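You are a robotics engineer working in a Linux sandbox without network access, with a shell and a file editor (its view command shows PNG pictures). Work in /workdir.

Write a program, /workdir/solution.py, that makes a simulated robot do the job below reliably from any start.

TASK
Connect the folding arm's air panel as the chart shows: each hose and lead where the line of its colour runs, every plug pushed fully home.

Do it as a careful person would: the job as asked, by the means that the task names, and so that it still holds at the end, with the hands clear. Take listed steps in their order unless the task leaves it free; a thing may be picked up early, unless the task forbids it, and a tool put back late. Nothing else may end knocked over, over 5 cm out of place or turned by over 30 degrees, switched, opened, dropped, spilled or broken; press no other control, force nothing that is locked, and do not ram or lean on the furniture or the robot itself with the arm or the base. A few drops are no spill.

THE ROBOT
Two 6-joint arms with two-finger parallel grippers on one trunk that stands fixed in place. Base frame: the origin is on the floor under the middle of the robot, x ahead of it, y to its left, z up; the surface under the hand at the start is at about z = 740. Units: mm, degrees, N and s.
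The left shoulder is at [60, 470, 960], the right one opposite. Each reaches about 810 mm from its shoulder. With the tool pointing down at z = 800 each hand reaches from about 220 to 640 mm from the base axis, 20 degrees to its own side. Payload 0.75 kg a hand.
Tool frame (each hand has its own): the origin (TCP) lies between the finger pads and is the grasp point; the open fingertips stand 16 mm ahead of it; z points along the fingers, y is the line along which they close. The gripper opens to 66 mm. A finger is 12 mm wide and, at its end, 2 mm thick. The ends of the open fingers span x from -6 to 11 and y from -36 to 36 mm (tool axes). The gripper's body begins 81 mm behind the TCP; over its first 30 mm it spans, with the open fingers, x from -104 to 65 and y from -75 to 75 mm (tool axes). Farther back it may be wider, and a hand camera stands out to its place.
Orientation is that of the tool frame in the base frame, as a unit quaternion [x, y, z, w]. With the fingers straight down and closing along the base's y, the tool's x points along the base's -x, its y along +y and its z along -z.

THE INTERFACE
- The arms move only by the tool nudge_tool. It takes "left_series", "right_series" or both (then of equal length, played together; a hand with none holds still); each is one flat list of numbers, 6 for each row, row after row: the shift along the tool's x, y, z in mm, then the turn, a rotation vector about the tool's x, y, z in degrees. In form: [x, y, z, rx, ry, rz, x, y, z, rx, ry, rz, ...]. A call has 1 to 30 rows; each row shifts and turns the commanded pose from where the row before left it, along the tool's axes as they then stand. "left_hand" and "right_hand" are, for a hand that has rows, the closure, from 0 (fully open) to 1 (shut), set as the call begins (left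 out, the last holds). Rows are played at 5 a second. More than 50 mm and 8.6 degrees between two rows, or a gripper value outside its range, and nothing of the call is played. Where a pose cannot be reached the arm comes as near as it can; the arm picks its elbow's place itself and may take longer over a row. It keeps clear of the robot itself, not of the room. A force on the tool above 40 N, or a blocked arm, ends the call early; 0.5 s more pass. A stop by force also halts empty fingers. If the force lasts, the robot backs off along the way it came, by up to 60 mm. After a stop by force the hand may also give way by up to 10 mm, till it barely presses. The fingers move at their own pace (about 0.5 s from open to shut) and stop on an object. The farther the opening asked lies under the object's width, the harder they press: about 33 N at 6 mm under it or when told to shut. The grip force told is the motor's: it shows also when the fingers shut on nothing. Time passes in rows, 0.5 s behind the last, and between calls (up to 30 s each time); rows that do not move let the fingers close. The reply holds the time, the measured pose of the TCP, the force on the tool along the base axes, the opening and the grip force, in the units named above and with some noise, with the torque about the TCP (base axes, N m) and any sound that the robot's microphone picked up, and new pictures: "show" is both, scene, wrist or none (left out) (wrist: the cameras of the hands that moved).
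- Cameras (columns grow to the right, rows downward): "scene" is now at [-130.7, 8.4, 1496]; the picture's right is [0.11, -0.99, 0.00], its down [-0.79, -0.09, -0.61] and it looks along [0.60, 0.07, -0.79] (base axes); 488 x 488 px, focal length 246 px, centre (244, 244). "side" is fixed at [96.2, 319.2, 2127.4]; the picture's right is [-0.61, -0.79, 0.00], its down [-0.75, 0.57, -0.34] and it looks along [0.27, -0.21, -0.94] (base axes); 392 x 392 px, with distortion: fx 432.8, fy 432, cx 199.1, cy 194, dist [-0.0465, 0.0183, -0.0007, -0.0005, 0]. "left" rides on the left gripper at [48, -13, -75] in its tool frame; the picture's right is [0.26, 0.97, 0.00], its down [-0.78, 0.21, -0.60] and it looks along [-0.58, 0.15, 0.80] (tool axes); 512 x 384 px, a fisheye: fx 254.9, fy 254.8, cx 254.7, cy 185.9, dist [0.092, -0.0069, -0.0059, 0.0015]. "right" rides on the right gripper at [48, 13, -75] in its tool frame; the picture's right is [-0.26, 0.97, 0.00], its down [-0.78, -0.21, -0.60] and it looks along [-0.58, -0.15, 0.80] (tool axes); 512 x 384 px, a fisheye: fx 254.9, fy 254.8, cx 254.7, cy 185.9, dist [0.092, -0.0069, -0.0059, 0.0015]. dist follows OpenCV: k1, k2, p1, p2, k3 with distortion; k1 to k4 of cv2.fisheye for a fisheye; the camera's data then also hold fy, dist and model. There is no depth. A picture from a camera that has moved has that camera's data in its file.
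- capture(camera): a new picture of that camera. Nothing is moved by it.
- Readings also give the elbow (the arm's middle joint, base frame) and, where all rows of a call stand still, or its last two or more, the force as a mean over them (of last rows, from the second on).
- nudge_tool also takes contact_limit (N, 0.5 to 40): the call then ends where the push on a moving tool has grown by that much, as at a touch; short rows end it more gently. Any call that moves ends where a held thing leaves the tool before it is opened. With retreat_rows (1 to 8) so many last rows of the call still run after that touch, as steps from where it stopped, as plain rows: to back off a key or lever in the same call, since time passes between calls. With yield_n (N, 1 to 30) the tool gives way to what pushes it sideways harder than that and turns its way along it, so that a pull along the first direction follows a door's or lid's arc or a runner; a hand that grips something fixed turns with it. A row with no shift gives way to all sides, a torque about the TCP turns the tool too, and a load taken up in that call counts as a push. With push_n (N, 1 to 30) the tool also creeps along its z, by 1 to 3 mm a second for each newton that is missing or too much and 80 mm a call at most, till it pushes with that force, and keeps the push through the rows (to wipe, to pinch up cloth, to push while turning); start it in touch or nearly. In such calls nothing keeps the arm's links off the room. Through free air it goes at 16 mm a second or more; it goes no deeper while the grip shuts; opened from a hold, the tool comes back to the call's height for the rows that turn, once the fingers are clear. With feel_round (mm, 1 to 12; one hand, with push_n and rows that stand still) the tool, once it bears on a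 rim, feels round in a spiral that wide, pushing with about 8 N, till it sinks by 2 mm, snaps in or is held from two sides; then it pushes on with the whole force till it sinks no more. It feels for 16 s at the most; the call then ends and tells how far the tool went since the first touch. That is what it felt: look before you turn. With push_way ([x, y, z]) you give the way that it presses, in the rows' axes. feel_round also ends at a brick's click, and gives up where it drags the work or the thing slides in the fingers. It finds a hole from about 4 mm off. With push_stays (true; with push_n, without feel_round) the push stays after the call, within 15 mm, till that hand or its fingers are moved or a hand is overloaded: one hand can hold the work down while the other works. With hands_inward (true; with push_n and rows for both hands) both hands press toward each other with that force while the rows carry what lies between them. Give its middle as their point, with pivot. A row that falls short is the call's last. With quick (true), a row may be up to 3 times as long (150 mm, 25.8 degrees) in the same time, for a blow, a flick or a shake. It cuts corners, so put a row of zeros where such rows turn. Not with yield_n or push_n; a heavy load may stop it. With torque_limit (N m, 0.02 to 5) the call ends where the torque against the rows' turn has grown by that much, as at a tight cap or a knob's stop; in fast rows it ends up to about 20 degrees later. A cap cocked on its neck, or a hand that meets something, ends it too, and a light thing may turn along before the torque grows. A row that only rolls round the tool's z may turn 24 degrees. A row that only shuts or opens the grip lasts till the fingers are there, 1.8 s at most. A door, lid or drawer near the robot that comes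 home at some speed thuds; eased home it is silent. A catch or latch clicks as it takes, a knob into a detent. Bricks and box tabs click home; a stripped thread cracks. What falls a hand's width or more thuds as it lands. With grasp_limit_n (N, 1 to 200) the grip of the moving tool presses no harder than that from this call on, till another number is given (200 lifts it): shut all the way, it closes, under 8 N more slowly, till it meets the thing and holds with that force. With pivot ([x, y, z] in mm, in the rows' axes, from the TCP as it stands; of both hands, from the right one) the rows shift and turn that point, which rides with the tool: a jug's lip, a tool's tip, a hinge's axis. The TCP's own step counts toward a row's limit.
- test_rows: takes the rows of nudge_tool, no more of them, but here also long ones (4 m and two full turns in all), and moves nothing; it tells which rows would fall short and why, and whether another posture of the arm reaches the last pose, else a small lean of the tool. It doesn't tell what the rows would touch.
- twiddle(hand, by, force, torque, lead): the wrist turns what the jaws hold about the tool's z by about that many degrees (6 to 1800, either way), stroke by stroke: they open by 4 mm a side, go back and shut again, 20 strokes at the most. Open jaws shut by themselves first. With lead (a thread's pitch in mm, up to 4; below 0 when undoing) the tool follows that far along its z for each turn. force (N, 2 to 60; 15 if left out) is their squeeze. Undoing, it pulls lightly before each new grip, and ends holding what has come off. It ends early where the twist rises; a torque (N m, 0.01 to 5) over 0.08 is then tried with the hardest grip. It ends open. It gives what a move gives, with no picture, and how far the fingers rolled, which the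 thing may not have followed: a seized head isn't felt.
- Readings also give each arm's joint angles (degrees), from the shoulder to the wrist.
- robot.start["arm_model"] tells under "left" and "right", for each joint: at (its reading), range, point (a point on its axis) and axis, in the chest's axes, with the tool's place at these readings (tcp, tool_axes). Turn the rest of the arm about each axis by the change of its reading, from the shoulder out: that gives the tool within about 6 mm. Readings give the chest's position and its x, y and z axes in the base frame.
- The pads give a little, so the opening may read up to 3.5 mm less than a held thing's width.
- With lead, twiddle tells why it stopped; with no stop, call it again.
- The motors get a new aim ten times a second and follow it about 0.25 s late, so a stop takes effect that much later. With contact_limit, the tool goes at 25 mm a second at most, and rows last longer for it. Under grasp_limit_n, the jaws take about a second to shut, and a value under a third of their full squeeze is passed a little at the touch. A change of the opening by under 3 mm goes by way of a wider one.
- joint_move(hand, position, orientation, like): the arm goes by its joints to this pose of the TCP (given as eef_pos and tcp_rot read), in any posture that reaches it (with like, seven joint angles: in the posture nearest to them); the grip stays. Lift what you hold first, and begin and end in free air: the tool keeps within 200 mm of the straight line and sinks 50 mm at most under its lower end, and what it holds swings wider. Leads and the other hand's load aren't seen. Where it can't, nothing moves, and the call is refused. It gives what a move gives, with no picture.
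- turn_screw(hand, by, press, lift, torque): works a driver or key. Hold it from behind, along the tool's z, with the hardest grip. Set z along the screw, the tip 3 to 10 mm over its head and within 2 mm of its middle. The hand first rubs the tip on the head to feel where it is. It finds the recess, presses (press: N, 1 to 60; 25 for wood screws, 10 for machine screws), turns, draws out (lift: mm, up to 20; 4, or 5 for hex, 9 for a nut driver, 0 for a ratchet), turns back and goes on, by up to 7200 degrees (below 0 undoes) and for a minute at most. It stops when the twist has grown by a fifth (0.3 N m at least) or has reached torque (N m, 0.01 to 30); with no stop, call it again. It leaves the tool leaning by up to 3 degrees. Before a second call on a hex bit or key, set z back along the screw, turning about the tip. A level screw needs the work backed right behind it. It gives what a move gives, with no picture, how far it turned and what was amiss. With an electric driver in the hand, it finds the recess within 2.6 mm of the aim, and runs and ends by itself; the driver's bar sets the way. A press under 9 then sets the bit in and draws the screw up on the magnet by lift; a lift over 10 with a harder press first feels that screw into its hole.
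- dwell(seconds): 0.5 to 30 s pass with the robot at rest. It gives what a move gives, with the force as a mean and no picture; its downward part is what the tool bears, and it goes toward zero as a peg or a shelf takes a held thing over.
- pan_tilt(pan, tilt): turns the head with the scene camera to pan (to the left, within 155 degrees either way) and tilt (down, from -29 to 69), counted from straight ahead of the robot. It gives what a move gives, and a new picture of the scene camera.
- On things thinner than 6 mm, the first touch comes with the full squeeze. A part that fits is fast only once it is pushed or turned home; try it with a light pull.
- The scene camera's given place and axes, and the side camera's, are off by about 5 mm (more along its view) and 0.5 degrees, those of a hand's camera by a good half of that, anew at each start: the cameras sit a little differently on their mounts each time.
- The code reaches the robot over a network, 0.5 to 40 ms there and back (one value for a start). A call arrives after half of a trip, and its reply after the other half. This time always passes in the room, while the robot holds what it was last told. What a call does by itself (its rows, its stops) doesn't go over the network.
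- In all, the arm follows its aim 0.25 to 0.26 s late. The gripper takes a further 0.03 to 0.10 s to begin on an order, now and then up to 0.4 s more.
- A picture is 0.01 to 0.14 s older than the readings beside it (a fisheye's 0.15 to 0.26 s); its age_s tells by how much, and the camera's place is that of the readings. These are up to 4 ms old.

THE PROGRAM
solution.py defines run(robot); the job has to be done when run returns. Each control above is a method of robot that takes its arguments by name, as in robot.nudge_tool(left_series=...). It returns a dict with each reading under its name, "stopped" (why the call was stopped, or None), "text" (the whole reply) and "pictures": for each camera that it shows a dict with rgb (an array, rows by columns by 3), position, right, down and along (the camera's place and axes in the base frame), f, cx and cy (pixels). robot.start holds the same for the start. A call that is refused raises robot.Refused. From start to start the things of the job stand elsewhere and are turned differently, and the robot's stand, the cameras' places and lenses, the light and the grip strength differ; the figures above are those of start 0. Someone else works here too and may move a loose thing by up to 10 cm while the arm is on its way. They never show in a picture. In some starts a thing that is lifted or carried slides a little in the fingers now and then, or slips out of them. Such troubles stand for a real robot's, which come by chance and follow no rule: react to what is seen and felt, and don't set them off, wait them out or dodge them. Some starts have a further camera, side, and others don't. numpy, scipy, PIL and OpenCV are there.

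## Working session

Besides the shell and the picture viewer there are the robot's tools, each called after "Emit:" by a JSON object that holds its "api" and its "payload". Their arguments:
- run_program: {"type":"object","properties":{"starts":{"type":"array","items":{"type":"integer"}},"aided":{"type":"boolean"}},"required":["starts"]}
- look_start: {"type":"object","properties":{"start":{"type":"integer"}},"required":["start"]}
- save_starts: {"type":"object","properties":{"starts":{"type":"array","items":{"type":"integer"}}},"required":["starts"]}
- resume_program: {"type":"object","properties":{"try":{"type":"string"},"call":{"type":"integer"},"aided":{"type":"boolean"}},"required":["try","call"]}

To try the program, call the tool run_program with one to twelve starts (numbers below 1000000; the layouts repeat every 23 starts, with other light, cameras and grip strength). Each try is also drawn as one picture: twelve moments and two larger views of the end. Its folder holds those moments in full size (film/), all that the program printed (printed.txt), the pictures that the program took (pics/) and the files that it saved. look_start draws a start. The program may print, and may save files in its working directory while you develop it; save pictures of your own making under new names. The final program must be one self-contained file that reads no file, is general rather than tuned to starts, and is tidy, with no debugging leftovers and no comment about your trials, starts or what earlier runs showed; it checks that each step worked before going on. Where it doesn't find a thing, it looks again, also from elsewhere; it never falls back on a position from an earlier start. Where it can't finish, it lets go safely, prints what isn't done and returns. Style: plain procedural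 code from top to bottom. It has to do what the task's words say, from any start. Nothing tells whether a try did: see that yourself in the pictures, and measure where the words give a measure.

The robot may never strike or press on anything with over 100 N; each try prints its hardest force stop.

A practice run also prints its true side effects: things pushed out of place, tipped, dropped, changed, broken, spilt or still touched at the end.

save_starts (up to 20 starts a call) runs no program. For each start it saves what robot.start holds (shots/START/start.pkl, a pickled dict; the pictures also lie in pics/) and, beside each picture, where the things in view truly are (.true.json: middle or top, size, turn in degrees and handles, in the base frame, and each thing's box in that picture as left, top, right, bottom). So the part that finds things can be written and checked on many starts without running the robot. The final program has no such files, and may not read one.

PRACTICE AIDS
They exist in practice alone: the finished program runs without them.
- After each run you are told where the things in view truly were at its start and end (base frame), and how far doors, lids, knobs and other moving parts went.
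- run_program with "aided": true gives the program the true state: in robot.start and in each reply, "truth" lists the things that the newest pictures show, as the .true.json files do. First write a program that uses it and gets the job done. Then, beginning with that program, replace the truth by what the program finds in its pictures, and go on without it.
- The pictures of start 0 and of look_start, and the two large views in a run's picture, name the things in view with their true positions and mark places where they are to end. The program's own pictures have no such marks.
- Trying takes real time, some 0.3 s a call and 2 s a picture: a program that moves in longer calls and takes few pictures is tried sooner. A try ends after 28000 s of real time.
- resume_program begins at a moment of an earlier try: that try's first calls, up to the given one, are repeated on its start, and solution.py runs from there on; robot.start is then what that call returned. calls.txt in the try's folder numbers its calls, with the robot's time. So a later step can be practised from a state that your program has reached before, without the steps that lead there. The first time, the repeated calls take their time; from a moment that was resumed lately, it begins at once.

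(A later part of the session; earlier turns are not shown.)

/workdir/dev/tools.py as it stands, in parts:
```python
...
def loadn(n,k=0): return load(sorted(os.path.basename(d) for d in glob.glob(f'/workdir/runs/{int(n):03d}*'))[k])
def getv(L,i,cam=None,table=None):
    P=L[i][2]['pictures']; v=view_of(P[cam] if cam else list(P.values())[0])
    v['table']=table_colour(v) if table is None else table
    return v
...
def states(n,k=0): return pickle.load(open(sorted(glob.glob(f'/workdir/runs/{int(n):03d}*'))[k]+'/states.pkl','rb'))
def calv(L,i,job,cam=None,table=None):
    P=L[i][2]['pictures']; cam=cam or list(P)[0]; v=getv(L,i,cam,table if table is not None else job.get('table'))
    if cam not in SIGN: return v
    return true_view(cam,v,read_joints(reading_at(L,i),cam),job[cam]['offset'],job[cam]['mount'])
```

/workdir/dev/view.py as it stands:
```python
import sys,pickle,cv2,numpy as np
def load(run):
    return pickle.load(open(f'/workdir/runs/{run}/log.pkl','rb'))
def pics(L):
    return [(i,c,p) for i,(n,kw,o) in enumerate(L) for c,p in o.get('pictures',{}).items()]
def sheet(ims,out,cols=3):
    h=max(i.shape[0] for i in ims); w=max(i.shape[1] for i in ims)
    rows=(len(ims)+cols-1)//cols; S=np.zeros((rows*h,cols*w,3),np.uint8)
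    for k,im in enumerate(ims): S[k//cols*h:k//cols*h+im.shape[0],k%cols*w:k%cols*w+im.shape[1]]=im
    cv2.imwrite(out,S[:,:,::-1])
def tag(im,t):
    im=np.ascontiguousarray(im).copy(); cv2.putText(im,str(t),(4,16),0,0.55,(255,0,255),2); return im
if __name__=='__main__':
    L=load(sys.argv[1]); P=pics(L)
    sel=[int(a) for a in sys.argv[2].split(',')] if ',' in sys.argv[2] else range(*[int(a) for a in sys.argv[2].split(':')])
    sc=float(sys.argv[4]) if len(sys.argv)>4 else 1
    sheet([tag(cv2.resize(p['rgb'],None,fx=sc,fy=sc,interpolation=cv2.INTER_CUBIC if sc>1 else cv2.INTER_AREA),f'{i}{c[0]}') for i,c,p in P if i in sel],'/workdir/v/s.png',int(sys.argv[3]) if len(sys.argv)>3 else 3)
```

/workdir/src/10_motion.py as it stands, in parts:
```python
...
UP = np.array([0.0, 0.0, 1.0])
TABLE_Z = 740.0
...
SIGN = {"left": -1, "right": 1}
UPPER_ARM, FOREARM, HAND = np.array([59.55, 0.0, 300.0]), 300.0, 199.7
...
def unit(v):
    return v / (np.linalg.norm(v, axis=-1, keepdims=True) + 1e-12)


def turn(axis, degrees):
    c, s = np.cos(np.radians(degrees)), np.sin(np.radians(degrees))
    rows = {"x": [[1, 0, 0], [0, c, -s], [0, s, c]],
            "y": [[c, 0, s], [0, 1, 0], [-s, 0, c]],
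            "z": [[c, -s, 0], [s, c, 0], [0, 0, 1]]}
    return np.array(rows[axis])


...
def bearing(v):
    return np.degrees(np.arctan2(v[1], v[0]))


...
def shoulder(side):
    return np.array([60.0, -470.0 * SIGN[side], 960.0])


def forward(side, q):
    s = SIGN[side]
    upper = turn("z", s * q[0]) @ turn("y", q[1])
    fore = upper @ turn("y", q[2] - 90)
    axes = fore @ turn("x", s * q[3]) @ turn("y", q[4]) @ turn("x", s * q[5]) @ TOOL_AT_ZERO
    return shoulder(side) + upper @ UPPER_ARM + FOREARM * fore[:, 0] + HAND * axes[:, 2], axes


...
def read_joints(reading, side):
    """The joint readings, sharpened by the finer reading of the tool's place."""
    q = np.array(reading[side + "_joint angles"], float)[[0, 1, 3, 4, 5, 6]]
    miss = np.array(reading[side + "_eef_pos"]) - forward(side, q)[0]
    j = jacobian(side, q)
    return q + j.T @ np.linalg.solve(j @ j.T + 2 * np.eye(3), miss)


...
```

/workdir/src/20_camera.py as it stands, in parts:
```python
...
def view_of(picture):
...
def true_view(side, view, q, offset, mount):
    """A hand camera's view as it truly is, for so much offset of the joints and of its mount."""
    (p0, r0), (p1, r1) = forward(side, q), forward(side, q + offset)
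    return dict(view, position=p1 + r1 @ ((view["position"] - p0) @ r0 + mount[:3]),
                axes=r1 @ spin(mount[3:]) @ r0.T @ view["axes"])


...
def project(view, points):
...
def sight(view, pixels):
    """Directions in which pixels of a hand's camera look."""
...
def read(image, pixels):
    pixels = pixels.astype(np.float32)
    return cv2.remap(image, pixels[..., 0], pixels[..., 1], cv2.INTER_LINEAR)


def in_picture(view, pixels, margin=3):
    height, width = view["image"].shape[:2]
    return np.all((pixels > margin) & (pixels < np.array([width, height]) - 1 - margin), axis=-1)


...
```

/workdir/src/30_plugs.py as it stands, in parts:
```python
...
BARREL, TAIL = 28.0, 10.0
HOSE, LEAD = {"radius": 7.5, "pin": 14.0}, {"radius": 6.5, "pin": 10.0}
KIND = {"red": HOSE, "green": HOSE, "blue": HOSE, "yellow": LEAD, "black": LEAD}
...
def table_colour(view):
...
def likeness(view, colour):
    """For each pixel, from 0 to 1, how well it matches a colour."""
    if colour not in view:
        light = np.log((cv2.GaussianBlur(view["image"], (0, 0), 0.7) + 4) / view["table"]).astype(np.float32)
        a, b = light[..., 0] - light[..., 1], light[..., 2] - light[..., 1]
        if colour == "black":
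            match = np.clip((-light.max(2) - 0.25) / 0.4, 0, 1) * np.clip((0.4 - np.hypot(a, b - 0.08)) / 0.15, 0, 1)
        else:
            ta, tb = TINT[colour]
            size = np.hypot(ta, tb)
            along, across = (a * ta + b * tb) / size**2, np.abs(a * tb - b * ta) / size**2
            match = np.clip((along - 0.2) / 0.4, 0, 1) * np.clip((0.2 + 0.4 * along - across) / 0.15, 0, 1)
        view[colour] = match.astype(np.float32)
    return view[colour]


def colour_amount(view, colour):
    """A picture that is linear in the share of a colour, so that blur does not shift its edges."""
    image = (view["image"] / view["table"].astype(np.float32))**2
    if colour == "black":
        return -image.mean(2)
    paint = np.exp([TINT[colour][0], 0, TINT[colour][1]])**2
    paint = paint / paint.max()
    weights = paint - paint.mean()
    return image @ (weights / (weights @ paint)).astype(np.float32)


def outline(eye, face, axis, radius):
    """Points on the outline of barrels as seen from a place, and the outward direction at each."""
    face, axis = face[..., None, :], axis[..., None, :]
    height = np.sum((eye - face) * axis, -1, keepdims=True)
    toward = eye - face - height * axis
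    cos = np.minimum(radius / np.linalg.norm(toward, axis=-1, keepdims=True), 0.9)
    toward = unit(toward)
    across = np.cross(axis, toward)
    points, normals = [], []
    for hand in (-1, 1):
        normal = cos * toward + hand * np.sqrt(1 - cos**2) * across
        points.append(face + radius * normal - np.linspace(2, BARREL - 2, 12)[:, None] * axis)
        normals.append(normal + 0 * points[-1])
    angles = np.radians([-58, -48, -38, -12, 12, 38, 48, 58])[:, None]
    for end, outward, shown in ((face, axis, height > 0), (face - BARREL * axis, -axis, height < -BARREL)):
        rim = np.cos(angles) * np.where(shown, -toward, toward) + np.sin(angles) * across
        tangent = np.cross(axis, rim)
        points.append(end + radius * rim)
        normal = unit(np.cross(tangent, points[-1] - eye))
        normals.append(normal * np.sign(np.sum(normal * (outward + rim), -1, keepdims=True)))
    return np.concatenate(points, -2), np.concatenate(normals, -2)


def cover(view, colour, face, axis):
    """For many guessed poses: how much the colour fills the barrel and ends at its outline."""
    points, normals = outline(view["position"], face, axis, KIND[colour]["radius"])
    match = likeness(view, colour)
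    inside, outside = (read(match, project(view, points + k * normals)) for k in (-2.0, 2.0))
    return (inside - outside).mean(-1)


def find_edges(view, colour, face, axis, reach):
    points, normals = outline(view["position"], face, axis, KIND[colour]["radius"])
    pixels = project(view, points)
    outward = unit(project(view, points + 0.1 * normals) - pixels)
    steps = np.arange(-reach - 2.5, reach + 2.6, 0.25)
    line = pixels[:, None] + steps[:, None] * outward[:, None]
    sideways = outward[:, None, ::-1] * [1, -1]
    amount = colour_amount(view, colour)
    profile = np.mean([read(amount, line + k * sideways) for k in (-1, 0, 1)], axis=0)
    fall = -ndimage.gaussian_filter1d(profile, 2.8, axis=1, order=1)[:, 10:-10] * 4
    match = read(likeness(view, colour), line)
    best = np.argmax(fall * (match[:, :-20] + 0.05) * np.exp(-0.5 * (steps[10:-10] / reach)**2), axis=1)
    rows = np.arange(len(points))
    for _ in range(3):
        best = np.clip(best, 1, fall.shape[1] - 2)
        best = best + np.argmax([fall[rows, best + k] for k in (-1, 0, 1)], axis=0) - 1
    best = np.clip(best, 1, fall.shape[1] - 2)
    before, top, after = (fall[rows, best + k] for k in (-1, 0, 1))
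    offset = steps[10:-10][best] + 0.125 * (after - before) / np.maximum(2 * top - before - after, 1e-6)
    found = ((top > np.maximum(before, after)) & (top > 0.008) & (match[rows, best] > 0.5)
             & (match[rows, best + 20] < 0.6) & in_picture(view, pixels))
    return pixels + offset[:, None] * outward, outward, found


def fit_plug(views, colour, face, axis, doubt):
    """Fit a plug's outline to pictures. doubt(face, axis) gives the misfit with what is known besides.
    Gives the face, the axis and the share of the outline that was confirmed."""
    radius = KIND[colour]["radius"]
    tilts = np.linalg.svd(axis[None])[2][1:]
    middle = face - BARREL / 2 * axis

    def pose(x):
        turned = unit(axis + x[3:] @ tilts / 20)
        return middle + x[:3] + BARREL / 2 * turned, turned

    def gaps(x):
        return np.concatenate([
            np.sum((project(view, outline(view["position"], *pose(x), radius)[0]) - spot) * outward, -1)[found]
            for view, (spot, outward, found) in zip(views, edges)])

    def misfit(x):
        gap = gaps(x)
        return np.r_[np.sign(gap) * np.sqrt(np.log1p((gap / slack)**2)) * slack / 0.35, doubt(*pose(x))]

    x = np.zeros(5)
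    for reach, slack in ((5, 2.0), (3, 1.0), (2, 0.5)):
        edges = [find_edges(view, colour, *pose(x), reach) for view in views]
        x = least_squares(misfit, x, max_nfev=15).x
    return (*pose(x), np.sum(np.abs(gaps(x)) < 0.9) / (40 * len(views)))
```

View /workdir/v/s.png

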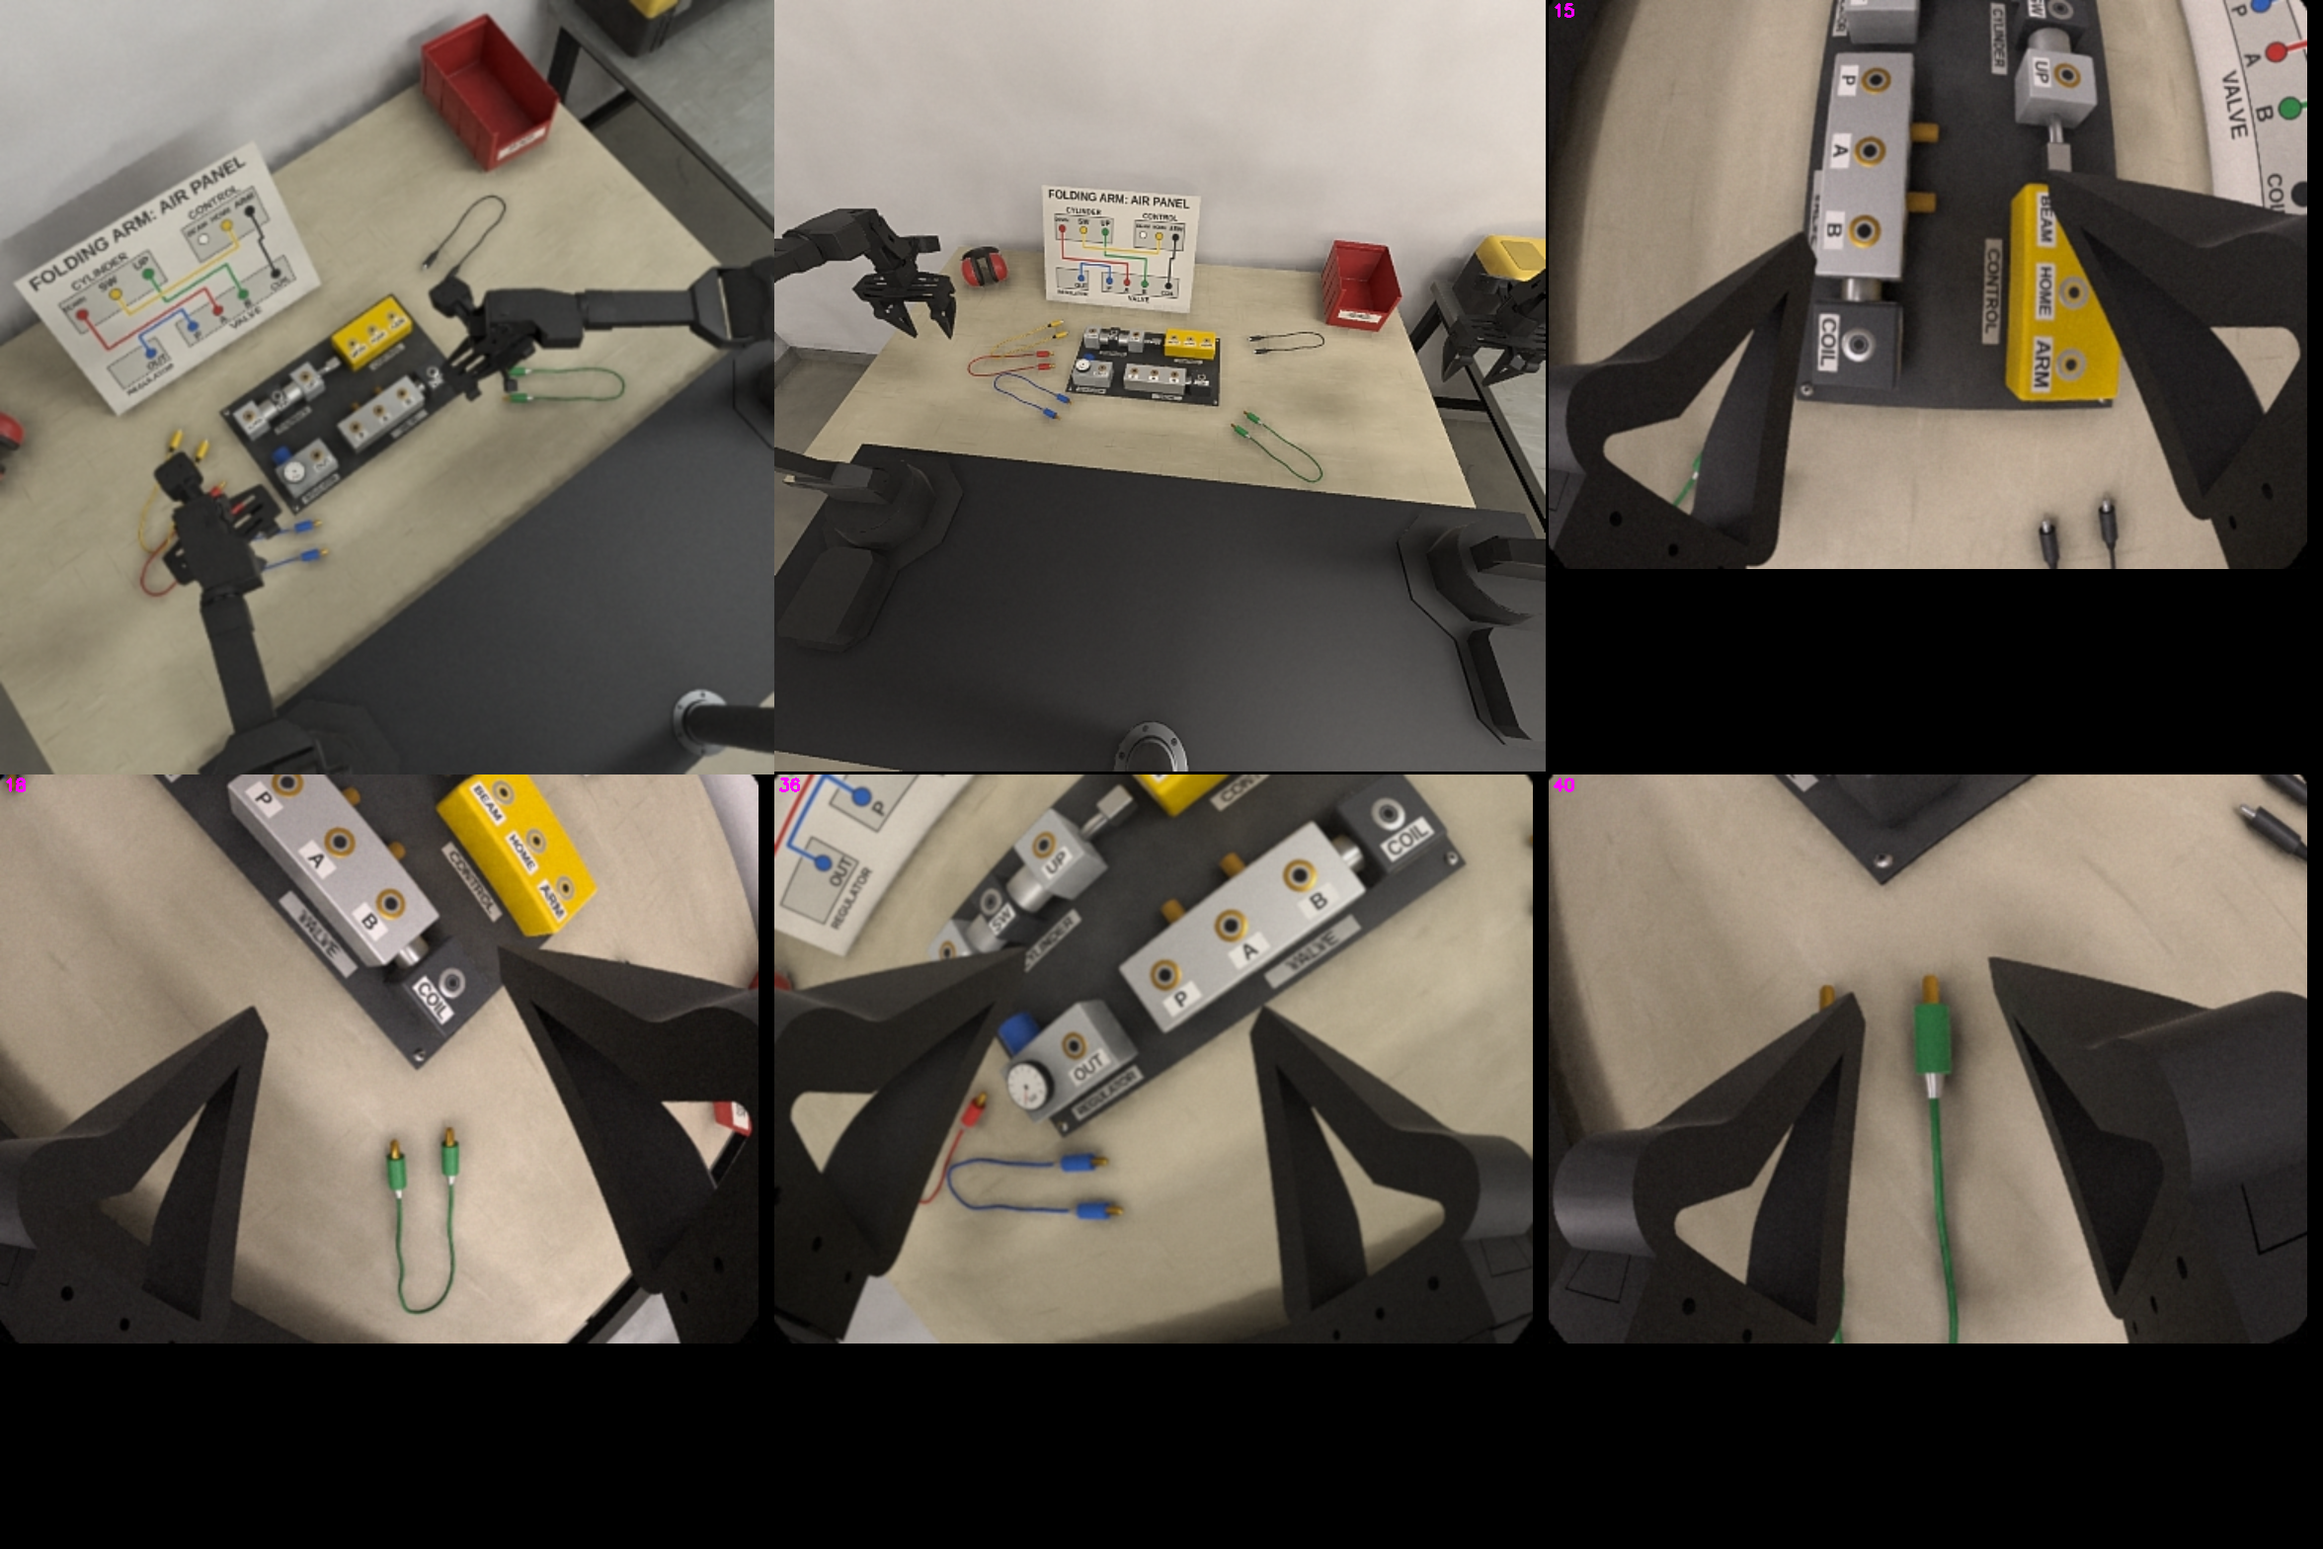

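```bash
cd /workdir/dev; cat > t8.py <<'EOF'
from tools import *
L=loadn(8); job=states(9)[1]
sc=view_of(L[3][2]['pictures']['scene']); sd=view_of(L[0][2]['pictures']['side'])
def hit(v,u,z):
    d=v['axes']@np.array([(u[0]-v['cx'])/v['f'],(u[1]-v['cy'])/v['f'],1]); return v['position']+d*(z-v['position'][2])/d[2]
for z in (800,833,850): print(z,hit(sc,(55.6,280.6),z),hit(sc,(474,325),z),hit(sd,(372,183.5),z),hit(sd,(140,358),z))
for n,i in ((8,46),(8,45),(7,11),(6,15)):
    q=read_joints(loadn(n)[i][2],'right')+job['right']['offset']; p,R=forward('right',q); print(n,i,p,np.degrees(np.arccos(-R[2,2])),R[2,1])
for n,idx in ((8,(40,41,43,47)),(7,(4,7,12))):
  L=loadn(n)
  for i in idx:
    v=calv(L,i,job,table=table_colour(getv(L,idx[0]))); a=np.array([.45,.89,0]); f=np.array([384,-150,747.5])
    g=np.arange(-9,9.1,1.5); dx,dy=[x.ravel() for x in np.meshgrid(g,g)]; F=f+np.stack([dx,dy,0*dx],-1); k=cover(v,'green',F,0*F+a).argmax()
    f,a,sh=fit_plug([v],'green',F[k],a,lambda f,a:np.array([(f[2]-747.5)/20,a[2]/0.02])); print(n,i,f-12*a,bearing(a).round(1),sh,np.linalg.norm(f-v['position']).round())
def chain(side,q):
    s=SIGN[side]; R1=turn('z',s*q[0]); R2=R1@turn('y',q[1]); R3=R2@turn('y',q[2]-90); R4=R3@turn('x',s*q[3]); R5=R4@turn('y',q[4])
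    p1=shoulder(side); p3=p1+R2@UPPER_ARM; p5=p3+FOREARM*R3[:,0]
    return np.array([p1,p1,p3,p5,p5,p5]),np.array([s*UP,R1[:,1],R2[:,1],s*R3[:,0],R4[:,1],s*R5[:,0]])
def loads(side,q):
    P,A=chain(side,q); p,R=forward(side,q)
    masses=[(0.8,(P[1]+P[2])/2,2),(0.7,(P[2]+P[3])/2,3),(0.9,p+R@[0,0,-120],6)]
    t=np.zeros(6)
    for m,c,k in masses: t[:k]+=np.einsum('jk,jk->j',np.cross(c-P[:k],-9.81e-3*m*UP),A[:k])
    return t
for n,last in ((8,44),(7,22)):
  L=loadn(n); S=states(n); prev={}
  for i in range(1,last+1):
    nm,kw,o=L[i]
    if nm=='capture' or (L[i+1][0]=='nudge_tool' and len(kw.get('left_series',kw.get('right_series',[])))==180): continue
    side=kw.get('hand') or ('left' if 'left_series' in kw else 'right')
    q=read_joints(o,side); d=q-prev.get(side,read_joints(L[0][2],side)); prev[side]=q
    print(n,i,nm[:5],side[0],'q',q.round(),'d',np.sign(d.round(0)).astype(int),'lag',S[i][side]['aim']-q,'t',loads(side,q)[1:5].round(1))
EOF
python3 t8.py
```

```text
800 [187.67 648.92 800.  ] [ 182.48 -615.01  800.  ] [ 161.73 -447.6   800.  ] [184.12 465.38 800.  ]
833 [172.57 618.55 833.  ] [ 167.63 -585.46  833.  ] [ 160.1  -428.54  833.  ] [181.94 461.74 833.  ]
850 [164.79 602.9  850.  ] [ 159.98 -570.23  850.  ] [ 159.26 -418.72  850.  ] [180.81 459.87 850.  ]
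8 46 [ 373.71 -166.83  753.42] 44.877035332906175 0.00401463458064164
8 45 [ 372.87 -167.73  753.67] 44.276216594175764 0.004889879249455085
7 11 [ 370.66 -170.8   753.17] 47.423297202576215 0.01220384524662781
6 15 [ 389.05 -171.49  753.3 ] 47.99099568067518 0.009753687131040077
8 40 [ 375.64 -161.79  748.2 ] 53.9 1.0 162.0
8 41 [ 375.77 -161.75  748.24] 53.6 1.0 161.0
8 43 [ 376.34 -162.22  748.99] 53.5 0.975 115.0
8 47 [ 376.54 -161.89  748.67] 53.9 0.9 99.0
7 4 [ 375.87 -161.79  749.2 ] 54.1 1.0 177.0
7 7 [ 376.93 -159.72  744.55] 53.2 0.825 128.0
7 12 [ 376.35 -161.31  748.57] 53.6 0.9 102.0
8 1 joint l q [  0. -14. 117.   0.  77.   0.] d [-1 -1  1  0  0 -1] lag [-0.32 -1.81  0.42 -0.11 -0.26 -0.3 ] t [ 3.2  3.6 -0.   0. ]
8 2 joint r q [  0. -15. 117.  -0.  77.  -0.] d [-1 -1  1  0 -1 -1] lag [-0.19 -1.52  0.32  0.01 -0.45  0.1 ] t [3.2 3.6 0.  0. ]
8 4 nudge r q [54. 38. 60. -0. 68.  0.] d [ 1  1 -1  0 -1  0] lag [ 0.08 -0.15 -1.64  0.02  0.14  0.05] t [8.3 3.8 0.  0.2]
8 6 nudge r q [ 73.  48.  53. -42.  72.  87.] d [ 1  1 -1 -1  1  1] lag [ 0.16 -0.41 -0.9  -0.72  0.02  0.39] t [8.9 3.7 0.4 0. ]
8 9 nudge r q [ 31.  52.  51.  42.  69. -89.] d [-1  1 -1  1 -1 -1] lag [-0.16 -0.35 -0.83  0.78  0.04 -0.51] t [ 9.1  3.7 -0.4  0. ]
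8 12 nudge r q [55. 41. 55. -4. 62. 93.] d [ 1 -1  1 -1 -1  1] lag [ 0.25 -2.4  -0.72 -0.41  0.21  0.64] t [8.7 3.9 0.  0.3]
8 14 nudge r q [40. 46. 56. 34. 56. 98.] d [-1  1  1  1 -1  1] lag [-0.15 -0.19 -0.9   0.16  0.25  0.48] t [ 8.9  3.9 -0.3  0.2]
8 17 nudge r q [  65.   34.   72.  -29.   54. -170.] d [ 1 -1  1 -1 -1 -1] lag [ 0.14 -2.52 -0.23 -0.22 -0.08 -0.24] t [8.1 3.8 0.3 0.2]
8 20 nudge r q [ -0. -16. 118.  -3.  75.   2.] d [-1 -1  1  1  1  1] lag [-0.01 -1.31 -0.08  0.16  0.36  0.23] t [3.1 3.6 0.  0. ]
8 21 nudge l q [40. 18. 91.  0. 56. -1.] d [ 1  1 -1  0 -1 -1] lag [ 0.38 -0.26 -0.63 -0.21 -0.56  0.45] t [ 6.6  3.7 -0.   0.2]
8 23 nudge l q [ 66.  28.  90. -47.  60. 102.] d [ 1  1 -1 -1  1  1] lag [ 0.15 -0.02 -0.49 -0.58  0.32  0.63] t [ 7.2  3.3  0.4 -0.1]
8 26 nudge l q [  12.   31.   93.   49.   61. -110.] d [-1  1  1  1  1 -1] lag [-0.15 -0.46  0.13  0.55 -0.01 -0.46] t [ 7.2  3.1 -0.4 -0.2]
8 29 nudge l q [43. 20. 91. -4. 47. 93.] d [ 1 -1 -1 -1 -1  1] lag [ 0.13 -2.67 -0.15 -0.14 -0.57  0.13] t [6.8 3.7 0.  0.3]
8 31 nudge l q [ 22.  20. 103.  47.  44.  74.] d [-1  0  1  1 -1 -1] lag [-0.01 -0.11 -0.27 -0.01  0.13  0.43] t [ 6.4  3.4 -0.3  0. ]
8 35 nudge l q [  54.   23.   91.  -32.   47. -165.] d [ 1  1 -1 -1  1 -1] lag [ 0.03 -0.5  -0.53 -0.31 -0.04 -0.19] t [7.  3.6 0.3 0.2]
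8 38 nudge l q [  0. -15. 117.  -3.  75.   0.] d [-1 -1  1  1  1  1] lag [-0.1  -1.62  0.06  0.16  0.29  0.01] t [3.2 3.6 0.  0. ]
8 39 nudge r q [ 35.  20. 131. 115.  20.  41.] d [ 1  1  1  1 -1  1] lag [ 0.24 -0.21  0.16  0.53 -0.35  0.08] t [ 5.3  2.2 -0.1 -0.3]
8 42 nudge r q [ 41.  28. 132. 153.  23.  14.] d [ 1  1  1  1  1 -1] lag [ 0.44  0.11  0.13  1.41  0.57 -1.22] t [ 5.5  1.7 -0.  -0.5]
8 44 nudge r q [ 41.  31. 131. 156.  25.  11.] d [ 0  1 -1  1  1 -1] lag [-0.05 -0.11 -0.77 -0.1   0.39  0.01] t [ 5.6  1.6 -0.  -0.5]
7 1 joint r q [56. 35. 56. -0. 90. 56.] d [0 0 0 0 0 0] lag [-0.   -0.37  0.03 -0.    0.01  0.  ] t [ 8.   3.7  0.  -0. ]
7 2 joint l q [ 18.  -6. 110.   0.  77.  18.] d [0 0 0 0 0 0] lag [ 0.04 -0.02 -0.02 -0.08 -0.    0.  ] t [ 4.1  3.6 -0.  -0. ]
7 3 nudge r q [ 35.  19. 130. 118.  22.  39.] d [-1 -1  1  1 -1 -1] lag [-0.11 -1.77  0.15  0.17 -0.09  0.13] t [ 5.3  2.3 -0.1 -0.4]
7 6 nudge r q [ 39.  28. 135. 156.  28.  10.] d [ 1  1  1  1  1 -1] lag [ 0.25 -0.18  0.11  0.38 -0.05 -0.09] t [ 5.4  1.6 -0.  -0.5]
7 8 nudge r q [ 42.  31. 134. 162.  30.   6.] d [ 1  1 -1  1  1 -1] lag [ 0.02 -0.27 -0.79 -0.56  0.01  0.46] t [ 5.5  1.5 -0.  -0.5]
7 9 nudge r q [ 42.  32. 133. 162.  31.   6.] d [0 1 0 0 1 0] lag [-0.28 -0.15 -0.81 -0.59  0.26  0.15] t [ 5.5  1.4 -0.  -0.5]
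7 10 nudge r q [ 41.  33. 133. 162.  31.   6.] d [0 1 0 0 1 0] lag [-0.19  0.05 -0.85  0.15  0.27  0.07] t [ 5.5  1.4 -0.  -0.5]
7 11 nudge r q [ 41.  33. 133. 162.  32.   6.] d [0 0 0 0 0 0] lag [-0.14  0.62 -0.97  0.25  0.48 -0.2 ] t [ 5.6  1.4 -0.  -0.5]
7 13 nudge r q [ 41.  33. 133. 162.  32.   6.] d [0 0 0 0 0 0] lag [-0.11  0.62 -0.83  0.34  0.58 -0.3 ] t [ 5.6  1.4 -0.  -0.5]
7 15 nudge r q [ 41.  30. 133. 161.  30.   7.] d [ 0 -1  0 -1 -1  1] lag [-0.11 -1.87  0.18 -0.25  0.1   0.4 ] t [ 5.5  1.5 -0.  -0.5]
7 17 nudge r q [ 41.  26. 134. 159.  26.   9.] d [ 0 -1  1 -1 -1  1] lag [-0.09 -1.93  0.39 -0.11  0.22  0.35] t [ 5.4  1.7 -0.  -0.5]
7 19 nudge r q [ 41.  14. 135. 145.  16.  25.] d [ 0 -1  1 -1 -1  1] lag [-0.03 -1.97 -0.51  0.7  -0.12 -0.47] t [ 5.   2.4 -0.1 -0.5]
7 22 nudge r q [ 54.  37.  90. -99.   5. 101.] d [ 1  1 -1 -1 -1  1] lag [ 0.02 -0.43 -0.62 -3.68 -0.36  3.37] t [ 8.   3.5  0.1 -0.1]
```

```bash
cd /workdir; python3 - <<'EOF'
s=open('/workdir/src/30_plugs.py').read()
i=s.index('def colour_amount('); j=s.index('def outline(')
s=s[:i]+s[j:]
s=s.replace("np.clip((-light.max(2) - 0.25) / 0.4, 0, 1)","np.clip((-light.max(2) - 0.55) / 0.4, 0, 1)")
i=s.index('    angles = np.radians([-58'); j=s.index('def cover(')
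s=s[:i]+'''    ends = ((face, axis, height, [-56, -46, -36, -12, 12, 36, 46, 56]),
            (face - BARREL * axis, -axis, -BARREL - height, [-60, -55, -50, -45, 45, 50, 55, 60]))
    for end, outward, beyond, angles in ends:
        angles = np.radians(angles)[:, None]
        rim = -np.cos(angles) * np.clip(beyond * cos / radius / 0.3, -1, 1) * toward + np.sin(angles) * across
        points.append(end + radius * rim)
        sight_line = unit(points[-1] - eye)
        normals.append(unit(outward - np.sum(outward * sight_line, -1, keepdims=True) * sight_line))
    return np.concatenate(points, -2), np.concatenate(normals, -2)


'''+s[j:]
i=s.index('def find_edges('); j=s.index('def fit_plug(')
s=s[:i]+'''def find_edges(view, colour, face, axis, reach):
    """Near each point of a barrel's outline, the pixel at which its colour ends."""
    points, normals = outline(view["position"], face, axis, KIND[colour]["radius"])
    pixels = project(view, points)
    outward = unit(project(view, points + 0.1 * normals) - pixels)
    steps = np.arange(-reach - 2.5, reach + 2.6, 0.25)
    line = pixels[:, None] + steps[:, None] * outward[:, None]
    profile = np.mean([read(view["image"], line + k * outward[:, None, ::-1] * [1, -1]) for k in (-1, 0, 1)], axis=0)
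    match = read(likeness(view, colour), line)
    drop = match[:, :-20] - match[:, 20:]
    slope = np.linalg.norm(ndimage.gaussian_filter1d(profile, 2.8, axis=1, order=1), axis=2)[:, 10:-10]
    best = np.argmax(np.sqrt(slope) * drop * np.exp(-0.5 * (steps[10:-10] / reach)**2), axis=1)
    rows, light = np.arange(len(points)), profile**2
    share = np.einsum("nsc,nc->ns", light, unit(light[rows, best + 18] - light[rows, best + 2]))
    rise = ndimage.gaussian_filter1d(share, 2.8, axis=1, order=1)[:, 10:-10]
    for _ in range(5):
        best = np.clip(best, 1, rise.shape[1] - 2)
        before, top, after = (rise[rows, best + k] for k in (-1, 0, 1))
        offset = steps[10:-10][best] + 0.125 * (after - before) / np.maximum(2 * top - before - after, 1e-6)
        found = (top >= np.maximum(before, after)) & (slope[rows, best] > 1) & (drop[rows, best] > 0.35)
        best = best + np.argmax([before, top, after], axis=0) - 1
    return pixels + offset[:, None] * outward, outward, found & in_picture(view, pixels)


'''+s[j:]
s+='''

def pointing(view, colour, face, axis):
    """Evidence, from -2 to 2, that the pin is at the front of guessed poses and the cable at their rear."""
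    across = unit(np.cross(axis, face - view["position"]))

    def along(name, distances, spread):
        points = np.array([[face + d * axis + k * across for k in spread] for d in distances])
        pixels = project(view, points).reshape(len(distances) * len(spread), -1, 2)
        return read(likeness(view, name), pixels).reshape(points.shape[:-1]).max(1).mean(0)

    near, far = np.array([4.0, 6, 8]), TAIL + np.array([5.0, 8, 11, 14])
    if KIND[colour] is HOSE:
        mark = along("brass", near + 3, [-1, 1]) - along("brass", -BARREL - near - 3, [-1, 1])
    else:
        mark = along("black", -BARREL - near, [-1, 1]) - along("black", near + 1, [0])
    spread = np.arange(-3, 3.1, 1.0)
    return mark + along(colour, -BARREL - far, spread) - along(colour, far, spread)


def level(heading, dip=0.0):
    heading, dip = np.radians(heading), np.radians(dip)
    return np.stack([np.cos(heading) * np.cos(dip), np.sin(heading) * np.cos(dip), -np.sin(dip) + 0 * heading], -1)


def find_plugs(view, colour, wanted):
    """The plugs of a colour in a hand camera's view, the clearest first. wanted(points) tells where one may be."""
    radius = KIND[colour]["radius"]
    lying = TABLE_Z + radius
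    depth = cv2.GaussianBlur(cv2.distanceTransform(np.uint8(likeness(view, colour) > 0.5), cv2.DIST_L2, 5), (0, 0), 1)
    rows, columns = np.nonzero((depth > 2.5) & (depth == cv2.dilate(depth, np.ones((9, 9)))))
    rays = sight(view, np.stack([columns, rows], -1))
    ranges = (lying - view["position"][2]) / np.minimum(rays[:, 2], -0.01)
    girth = depth[rows, columns] * ranges / view["f"] / radius
    shift, heading, dip, rise = (a.ravel() for a in np.meshgrid([-7.0, -3.5, 0, 3.5, 7], np.arange(0, 360, 10.0),
                                                                [0, 30], [0, 20, 45]))
    possible = (dip == 0) | (rise == 20)
    shift, rise, axes = shift[possible], rise[possible], level(heading, dip)[possible]
    plugs = []
    for k in np.argsort(np.abs(girth - 0.9))[:40]:
        middles = view["position"] + rays[k] * (ranges[k] + rise / rays[k, 2])[:, None] + shift[:, None] * axes
        if not 0.5 < girth[k] < 1.9 or not wanted(middles).any():
            continue
        faces = middles + BARREL / 2 * axes
        score = cover(view, colour, faces, axes) * wanted(middles) - 0.03 * (rise > 0)
        face, axis = faces[score.argmax()], axes[score.argmax()]
        if score.max() < 0.45 or any(np.linalg.norm(middle_of(plug) - middles[score.argmax()]) < 12 for plug in plugs):
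            continue
        sense = pointing(view, colour, face[None], axis[None])[0]
        if sense < 0:
            face, axis = face - BARREL * axis, -axis
        face, axis, share = fit_plug([view], colour, face, axis,
                                     lambda f, a: np.array([(f[2] - lying) / 15, a[2] / 0.15]))
        sense = pointing(view, colour, face[None], axis[None])[0]
        if share > 0.5 and sense > 0.25:
            plugs.append({"colour": colour, "face": face, "axis": axis, "share": share, "sense": sense})
    return sorted(plugs, key=lambda plug: -plug["share"])


def middle_of(plug):
    return plug["face"] - BARREL / 2 * plug["axis"]
'''
open('/workdir/src/30_plugs.py','w').write(s)
EOF
cat > dev/t9.py <<'EOF'
from tools import *
import json,time
T=0;bad=[];ims=[];stat={c:[0,0,0] for c in KIND}
for k in range(40):
    S=pickle.load(open(f'/workdir/shots/{k}/start.pkl','rb'))
    for side in SIGN:
        v=view_of(S['pictures'][side]); v['table']=table_colour(v)
        v=true_view(side,v,read_joints(S,side),np.array([0,0,0,0,1.5,0]),np.zeros(6))
        tr=[t for t in json.load(open(f'/workdir/shots/{k}/pics/000_{side}.true.json'))['things'] if 'plug' in t['name']]
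        im=v['rgb'].copy(); flag=False
        for col in KIND:
            t0=time.time(); P=find_plugs(v,col,lambda p:(p[...,0]>200)&(p[...,0]<760)&(abs(p[...,1])<650)); T+=time.time()-t0
            mine=[t for t in tr if t['name'].startswith(col)]; used=set()
            for p in P:
                u=project(v,middle_of(p)); hit=[n for n,t in enumerate(mine) if 'box' in t and t['box'][0]-6<u[0]<t['box'][2]+6 and t['box'][1]-6<u[1]<t['box'][3]+6]
                ok=bool(hit); used|=set(hit)
                good=ok and p['axis'][1]*np.sign(-80+140-middle_of(p)[1])>0
                stat[col][0 if good else 1]+=1
                if not good: flag=True; print(k,side,col,'FP' if not ok else 'DIR',middle_of(p),bearing(p['axis']).round(),p['share'],p['sense'].round(2))
                cv2.arrowedLine(im,tuple(u.astype(int).tolist()),tuple(project(v,p['face']+25*p['axis']).astype(int).tolist()),(0,255,255) if good else (255,0,255),1)
            for n,t in enumerate(mine):
                if n not in used and 'box' in t:
                    stat[col][2]+=1; b=t['box']; cv2.rectangle(im,(b[0]-2,b[1]-2),(b[2]+2,b[3]+2),(255,0,0),1); flag=True
        if flag: ims.append(tag(im,f'{k}{side[0]}'))
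print(stat,T/400,len(ims)); sheet(ims[:16],'/workdir/v/s.png',4)
EOF
cd dev; python3 t9.py
```

```text
0 left black FP [531.98 301.48 814.98] -1.0 0.7 1.95
0 left black FP [530.63 301.77 816.41] -1.0 0.7 1.96
0 left black FP [530.86 301.7  816.11] -1.0 0.7 1.96
0 right red FP [ 752.4  -574.75  767.49] 132.0 0.8 0.98
0 right yellow FP [588.75  40.22 797.45] -10.0 0.6 1.0
0 right black FP [557.22  49.35 816.73] -152.0 0.75 0.81
1 left black FP [467.54 -62.21 740.96] -21.0 0.725 0.68
1 left black FP [493.59 244.5  843.5 ] 0.0 0.675 1.91
1 left black FP [386.41 243.16 848.55] -179.0 0.6 1.79
1 left black FP [386.39 243.16 848.61] -179.0 0.6 1.79
2 left black FP [ 510.73 -102.83  743.78] 17.0 0.775 1.84
2 left black FP [519.12 255.08 813.94] 11.0 0.7 1.94
2 left black FP [519.42 255.03 813.52] 11.0 0.7 1.94
2 right yellow FP [ 575.64 -134.62  773.65] 4.0 0.525 1.0
3 left black FP [561.77 175.52 798.57] 87.0 0.8 0.36
3 left black FP [561.76 175.53 798.59] 87.0 0.8 0.36
3 left black FP [466.43 -85.92 745.45] 10.0 0.725 1.63
3 left black FP [512.23 232.66 835.44] -0.0 0.6 1.92
3 left black FP [400.8  231.87 838.01] -179.0 0.6 1.78
3 left black FP [400.91 231.88 837.68] -179.0 0.6 1.78
3 right black FP [546.71   4.27 798.46] -79.0 0.65 1.37
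3 right black FP [536.29  19.61 807.85] 89.0 0.575 0.68
4 left black FP [582.35  49.86 779.74] 0.0 0.675 1.01
4 right black FP [519.1  -12.35 868.6 ] -85.0 0.625 2.0
5 left black FP [465.33 -55.48 746.2 ] 9.0 0.65 1.19
5 left black FP [392.45 239.13 853.52] 180.0 0.625 1.77
5 left black FP [392.47 239.13 853.52] 180.0 0.625 1.77
5 right black FP [554.17  21.67 810.32] 103.0 0.55 1.29
6 left black FP [570.82  52.51 756.99] -0.0 0.525 0.75
6 right yellow FP [ 585.49 -129.71  779.52] 8.0 0.675 1.0
6 right black FP [586.76   4.19 756.94] -84.0 0.575 1.99
7 left black FP [603.77  -7.09 773.46] 4.0 0.625 0.29
7 right black FP [417.88 155.7  768.08] -119.0 0.7 0.26
7 right black FP [551.73  -7.09 801.09] 103.0 0.55 0.69
8 left black FP [487.44 224.55 857.7 ] -1.0 0.825 1.89
8 left black FP [445.63 -83.14 765.38] 10.0 0.625 1.2
8 left black FP [382.03 225.91 852.97] 179.0 0.55 1.89
8 right black FP [521.98 -10.86 838.01] -84.0 0.55 1.0
8 right black FP [519.87   1.42 840.23] 89.0 0.55 0.37
9 left yellow FP [ 570.11 -110.16  733.23] 110.0 0.525 0.62
9 left black FP [447.06 -86.47 741.34] -0.0 0.675 0.62
9 left black FP [520.69 239.64 823.14] -2.0 0.65 1.94
9 left black FP [520.57 239.67 823.3 ] -2.0 0.65 1.94
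9 left black FP [520.64 239.65 823.21] -2.0 0.65 1.94
9 left black FP [423.87 -72.19 756.86] 177.0 0.55 0.38
9 left black FP [395.44 245.91 840.11] 178.0 0.525 1.72
10 left black FP [527.39 218.17 805.66] -3.0 0.725 1.89
10 left black FP [445.64 -82.14 755.43] 7.0 0.65 0.85
10 left black FP [384.34 223.82 826.54] 176.0 0.625 2.0
10 left black FP [394.43 223.23 827.29] 177.0 0.55 1.51
11 left black FP [508.93 240.4  822.25] -1.0 0.7 1.92
11 left black FP [520.3  240.35 822.  ] 0.0 0.6 2.0
11 left black FP [390.75 240.21 834.63] 179.0 0.55 1.69
12 left black FP [423.7  245.73 776.82] -176.0 0.575 1.99
13 left black FP [566.92 198.35 799.79] 86.0 0.825 0.61
13 left black FP [514.4  251.18 838.95] 3.0 0.7 1.97
13 left black FP [515.38 251.45 835.32] 3.0 0.7 1.99
13 left black FP [564.36 157.31 804.88] -83.0 0.65 0.73
13 left black FP [392.47 242.06 853.84] -176.0 0.6 1.8
13 left black FP [392.81 242.15 852.76] -176.0 0.6 1.8
13 left black FP [403.76 243.3  840.76] -175.0 0.575 1.29
13 left black FP [388.62 241.97 850.48] -178.0 0.55 1.95
15 left black FP [502.59 129.06 830.91] -0.0 0.775 1.85
15 left black FP [502.66 129.06 830.81] -0.0 0.775 1.85
15 left black FP [ 464.47 -180.77  755.59] -17.0 0.725 1.19
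15 left black FP [382.95 128.61 846.54] -180.0 0.625 1.74
15 left black FP [382.78 128.61 846.36] -180.0 0.6 1.71
16 left black FP [528.89 261.16 820.83] 7.0 0.65 2.0
16 right yellow FP [581.65  -1.52 775.28] -5.0 0.6 1.0
18 left black FP [523.49 231.25 823.53] 0.0 0.625 1.94
18 left black FP [407.23 229.7  841.69] -176.0 0.625 1.08
18 left black FP [407.29 229.67 841.56] -176.0 0.625 1.08
18 left black FP [407.24 229.7  841.7 ] -176.0 0.625 1.09
18 left black FP [407.22 229.72 841.75] -176.0 0.625 1.09
18 right black FP [547.83   4.03 826.51] -78.0 0.675 1.23
19 left black FP [549.67 266.61 813.31] -4.0 0.675 1.97
19 left black FP [422.18 279.96 836.41] 177.0 0.65 1.98
19 right yellow FP [ 576.62 -120.22  745.91] -0.0 0.55 0.85
19 right black FP [503.59   7.31 848.65] -85.0 0.575 2.0
20 left black FP [448.23 -53.55 745.61] 2.0 0.775 1.25
20 left black FP [411.48  46.19 845.9 ] 117.0 0.75 0.27
20 left black FP [446.92 -44.61 754.45] -27.0 0.725 0.9
20 right black FP [394.62 221.25 756.73] -104.0 0.675 0.34
21 left black FP [594.98  61.55 737.87] 90.0 0.725 1.58
21 left black FP [518.71 128.4  803.41] -0.0 0.6 1.93
21 left black FP [392.26 128.81 820.24] 180.0 0.6 2.0
21 left black FP [400.48 128.8  820.71] -180.0 0.55 1.9
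21 right black FP [ 515.14 -105.48  825.34] 110.0 0.7 0.98
21 right black FP [ 355.77 -106.72  874.12] -88.0 0.7 1.71
21 right black FP [ 355.78 -106.72  874.11] -88.0 0.7 1.71
21 right black FP [ 564.23 -119.31  778.79] -85.0 0.625 1.65
22 left black FP [387.87 136.61 830.76] 179.0 0.625 2.0
22 left black FP [396.63 136.46 832.35] 179.0 0.6 1.71
22 right black FP [564.2  -64.1  799.76] 115.0 0.525 1.81
23 right yellow FP [570.46 -69.53 816.83] 3.0 0.7 1.0
24 left black FP [531.66 252.44 813.83] 2.0 0.65 1.94
24 right black FP [418.28 221.24 764.52] -108.0 0.675 0.3
25 left black FP [557.62 194.26 781.73] 96.0 0.85 0.47
25 left black FP [482.23 -58.93 764.07] 17.0 0.65 1.23
25 left black FP [383.99 229.36 837.44] -172.0 0.625 1.76
25 left black FP [384.11 229.37 837.17] -172.0 0.625 1.77
25 right black FP [549.23  13.8  791.4 ] 94.0 0.625 1.01
26 left black FP [558.23 175.57 806.81] 111.0 0.875 0.5
26 left black FP [566.26 173.82 796.56] 86.0 0.85 0.66
26 left black FP [470.26 -82.46 744.42] -24.0 0.8 0.51
26 left black FP [505.79 233.41 851.99] 2.0 0.575 1.98
26 right yellow FP [ 565.12 -122.08  799.39] 8.0 0.675 1.0
26 right yellow FP [560.18 -18.52 793.39] -4.0 0.6 1.0
26 right black FP [527.67  -3.62 822.36] -80.0 0.6 2.0
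27 left red FP [762.86 625.18 717.17] -147.0 0.8 1.0
27 left black FP [ 485.63 -104.07  736.66] -20.0 0.825 1.01
27 left black FP [521.14 245.9  824.04] -1.0 0.7 1.25
27 left black FP [400.66 242.72 833.49] -177.0 0.55 1.62
27 left black FP [400.65 242.7  833.4 ] -177.0 0.55 1.61
28 left black FP [389.78 233.12 827.19] -164.0 0.675 0.86
28 left black FP [574.01  78.9  782.07] 92.0 0.55 1.78
28 right black FP [526.77  -2.12 849.04] -84.0 0.625 0.99
29 left black FP [519.28 249.59 816.09] -2.0 0.575 1.98
29 right yellow FP [ 638.61 -145.5   737.56] -1.0 0.525 0.43
29 right black FP [367.02   3.95 863.13] -85.0 0.7 1.67
29 right black FP [402.27 172.32 758.58] -110.0 0.675 0.28
29 right black FP [578.89   4.54 766.2 ] -86.0 0.65 1.91
30 left red FP [726.73 577.92 700.7 ] -146.0 0.8 0.94
30 left black FP [384.95 216.31 837.1 ] -179.0 0.575 2.0
30 left black FP [520.69 215.76 816.37] -0.0 0.525 1.83
30 right green FP [853.72  84.71 712.69] -157.0 0.875 0.69
30 right yellow FP [591.62 -36.43 776.89] -11.0 0.65 1.0
30 right black FP [546.48 -28.4  814.2 ] -151.0 0.775 1.2
30 right black FP [554.6  -20.97 806.3 ] -86.0 0.75 2.0
31 left yellow FP [ 558.32 -160.68  704.73] -73.0 0.675 0.91
31 left black FP [528.06 166.64 830.81] 120.0 0.875 0.86
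31 left black FP [394.75 218.41 805.64] 179.0 0.55 1.82
31 right red FP [ 624.64 -496.86  820.24] 132.0 0.825 0.73
32 left black FP [528.41 239.23 818.29] -2.0 0.625 1.99
32 left black FP [527.97 239.27 818.66] -2.0 0.6 2.0
32 left black FP [397.7  244.25 826.7 ] 179.0 0.6 2.0
32 left black FP [405.2  244.72 832.05] 179.0 0.55 1.47
33 left black FP [423.81 233.37 747.95] 174.0 0.575 1.1
33 right black FP [557.16  20.91 822.82] -72.0 0.625 1.36
33 right black FP [578.56  46.49 797.33] 109.0 0.525 0.57
34 left black FP [460.29 -53.67 757.01] -26.0 0.75 0.47
35 left black FP [497.7  -68.51 732.42] 10.0 0.75 1.48
35 left black FP [551.58 263.09 817.28] 3.0 0.675 2.0
35 left black FP [413.25 259.06 838.25] -177.0 0.55 1.87
35 right black FP [521.18  27.79 843.86] -84.0 0.525 1.87
36 left black FP [479.39 -52.53 744.42] 11.0 0.8 1.25
36 left black FP [531.26 205.99 846.35] 124.0 0.8 0.97
36 left black FP [494.5  253.56 871.66] 3.0 0.7 1.95
36 left black FP [408.93 247.43 834.4 ] -176.0 0.6 1.9
36 left black FP [489.93 253.27 867.77] 2.0 0.575 0.59
36 right black FP [475.12  22.27 874.08] 178.0 0.8 0.51
37 left black FP [463.68 -64.11 743.58] -16.0 0.775 1.01
37 right yellow FP [586.41  -1.6  767.6 ] -9.0 0.65 1.0
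37 right black FP [584.35  17.04 759.18] -144.0 0.675 1.81
38 left black FP [ 450.38 -176.79  756.88] 1.0 0.625 0.3
38 right green FP [ 685.62 -171.49  798.69] 168.0 0.65 0.54
38 right black FP [495.72 -71.46 852.01] -82.0 0.7 1.89
39 left black FP [502.68 -88.92 745.31] 9.0 0.675 0.54
39 left black FP [545.56 254.93 811.94] 6.0 0.65 1.91
39 left black FP [405.93 247.13 845.55] -173.0 0.6 1.93
39 right yellow FP [590.09   0.64 771.11] -8.0 0.675 1.0
39 right black FP [576.76  16.44 773.7 ] -140.0 0.675 1.7
39 right black FP [420.05 225.35 732.63] -109.0 0.625 0.26
{'red': [102, 4, 31], 'green': [75, 2, 68], 'blue': [112, 0, 53], 'yellow': [81, 14, 18], 'black': [5, 143, 119]} 0.1292243158817291 80
```

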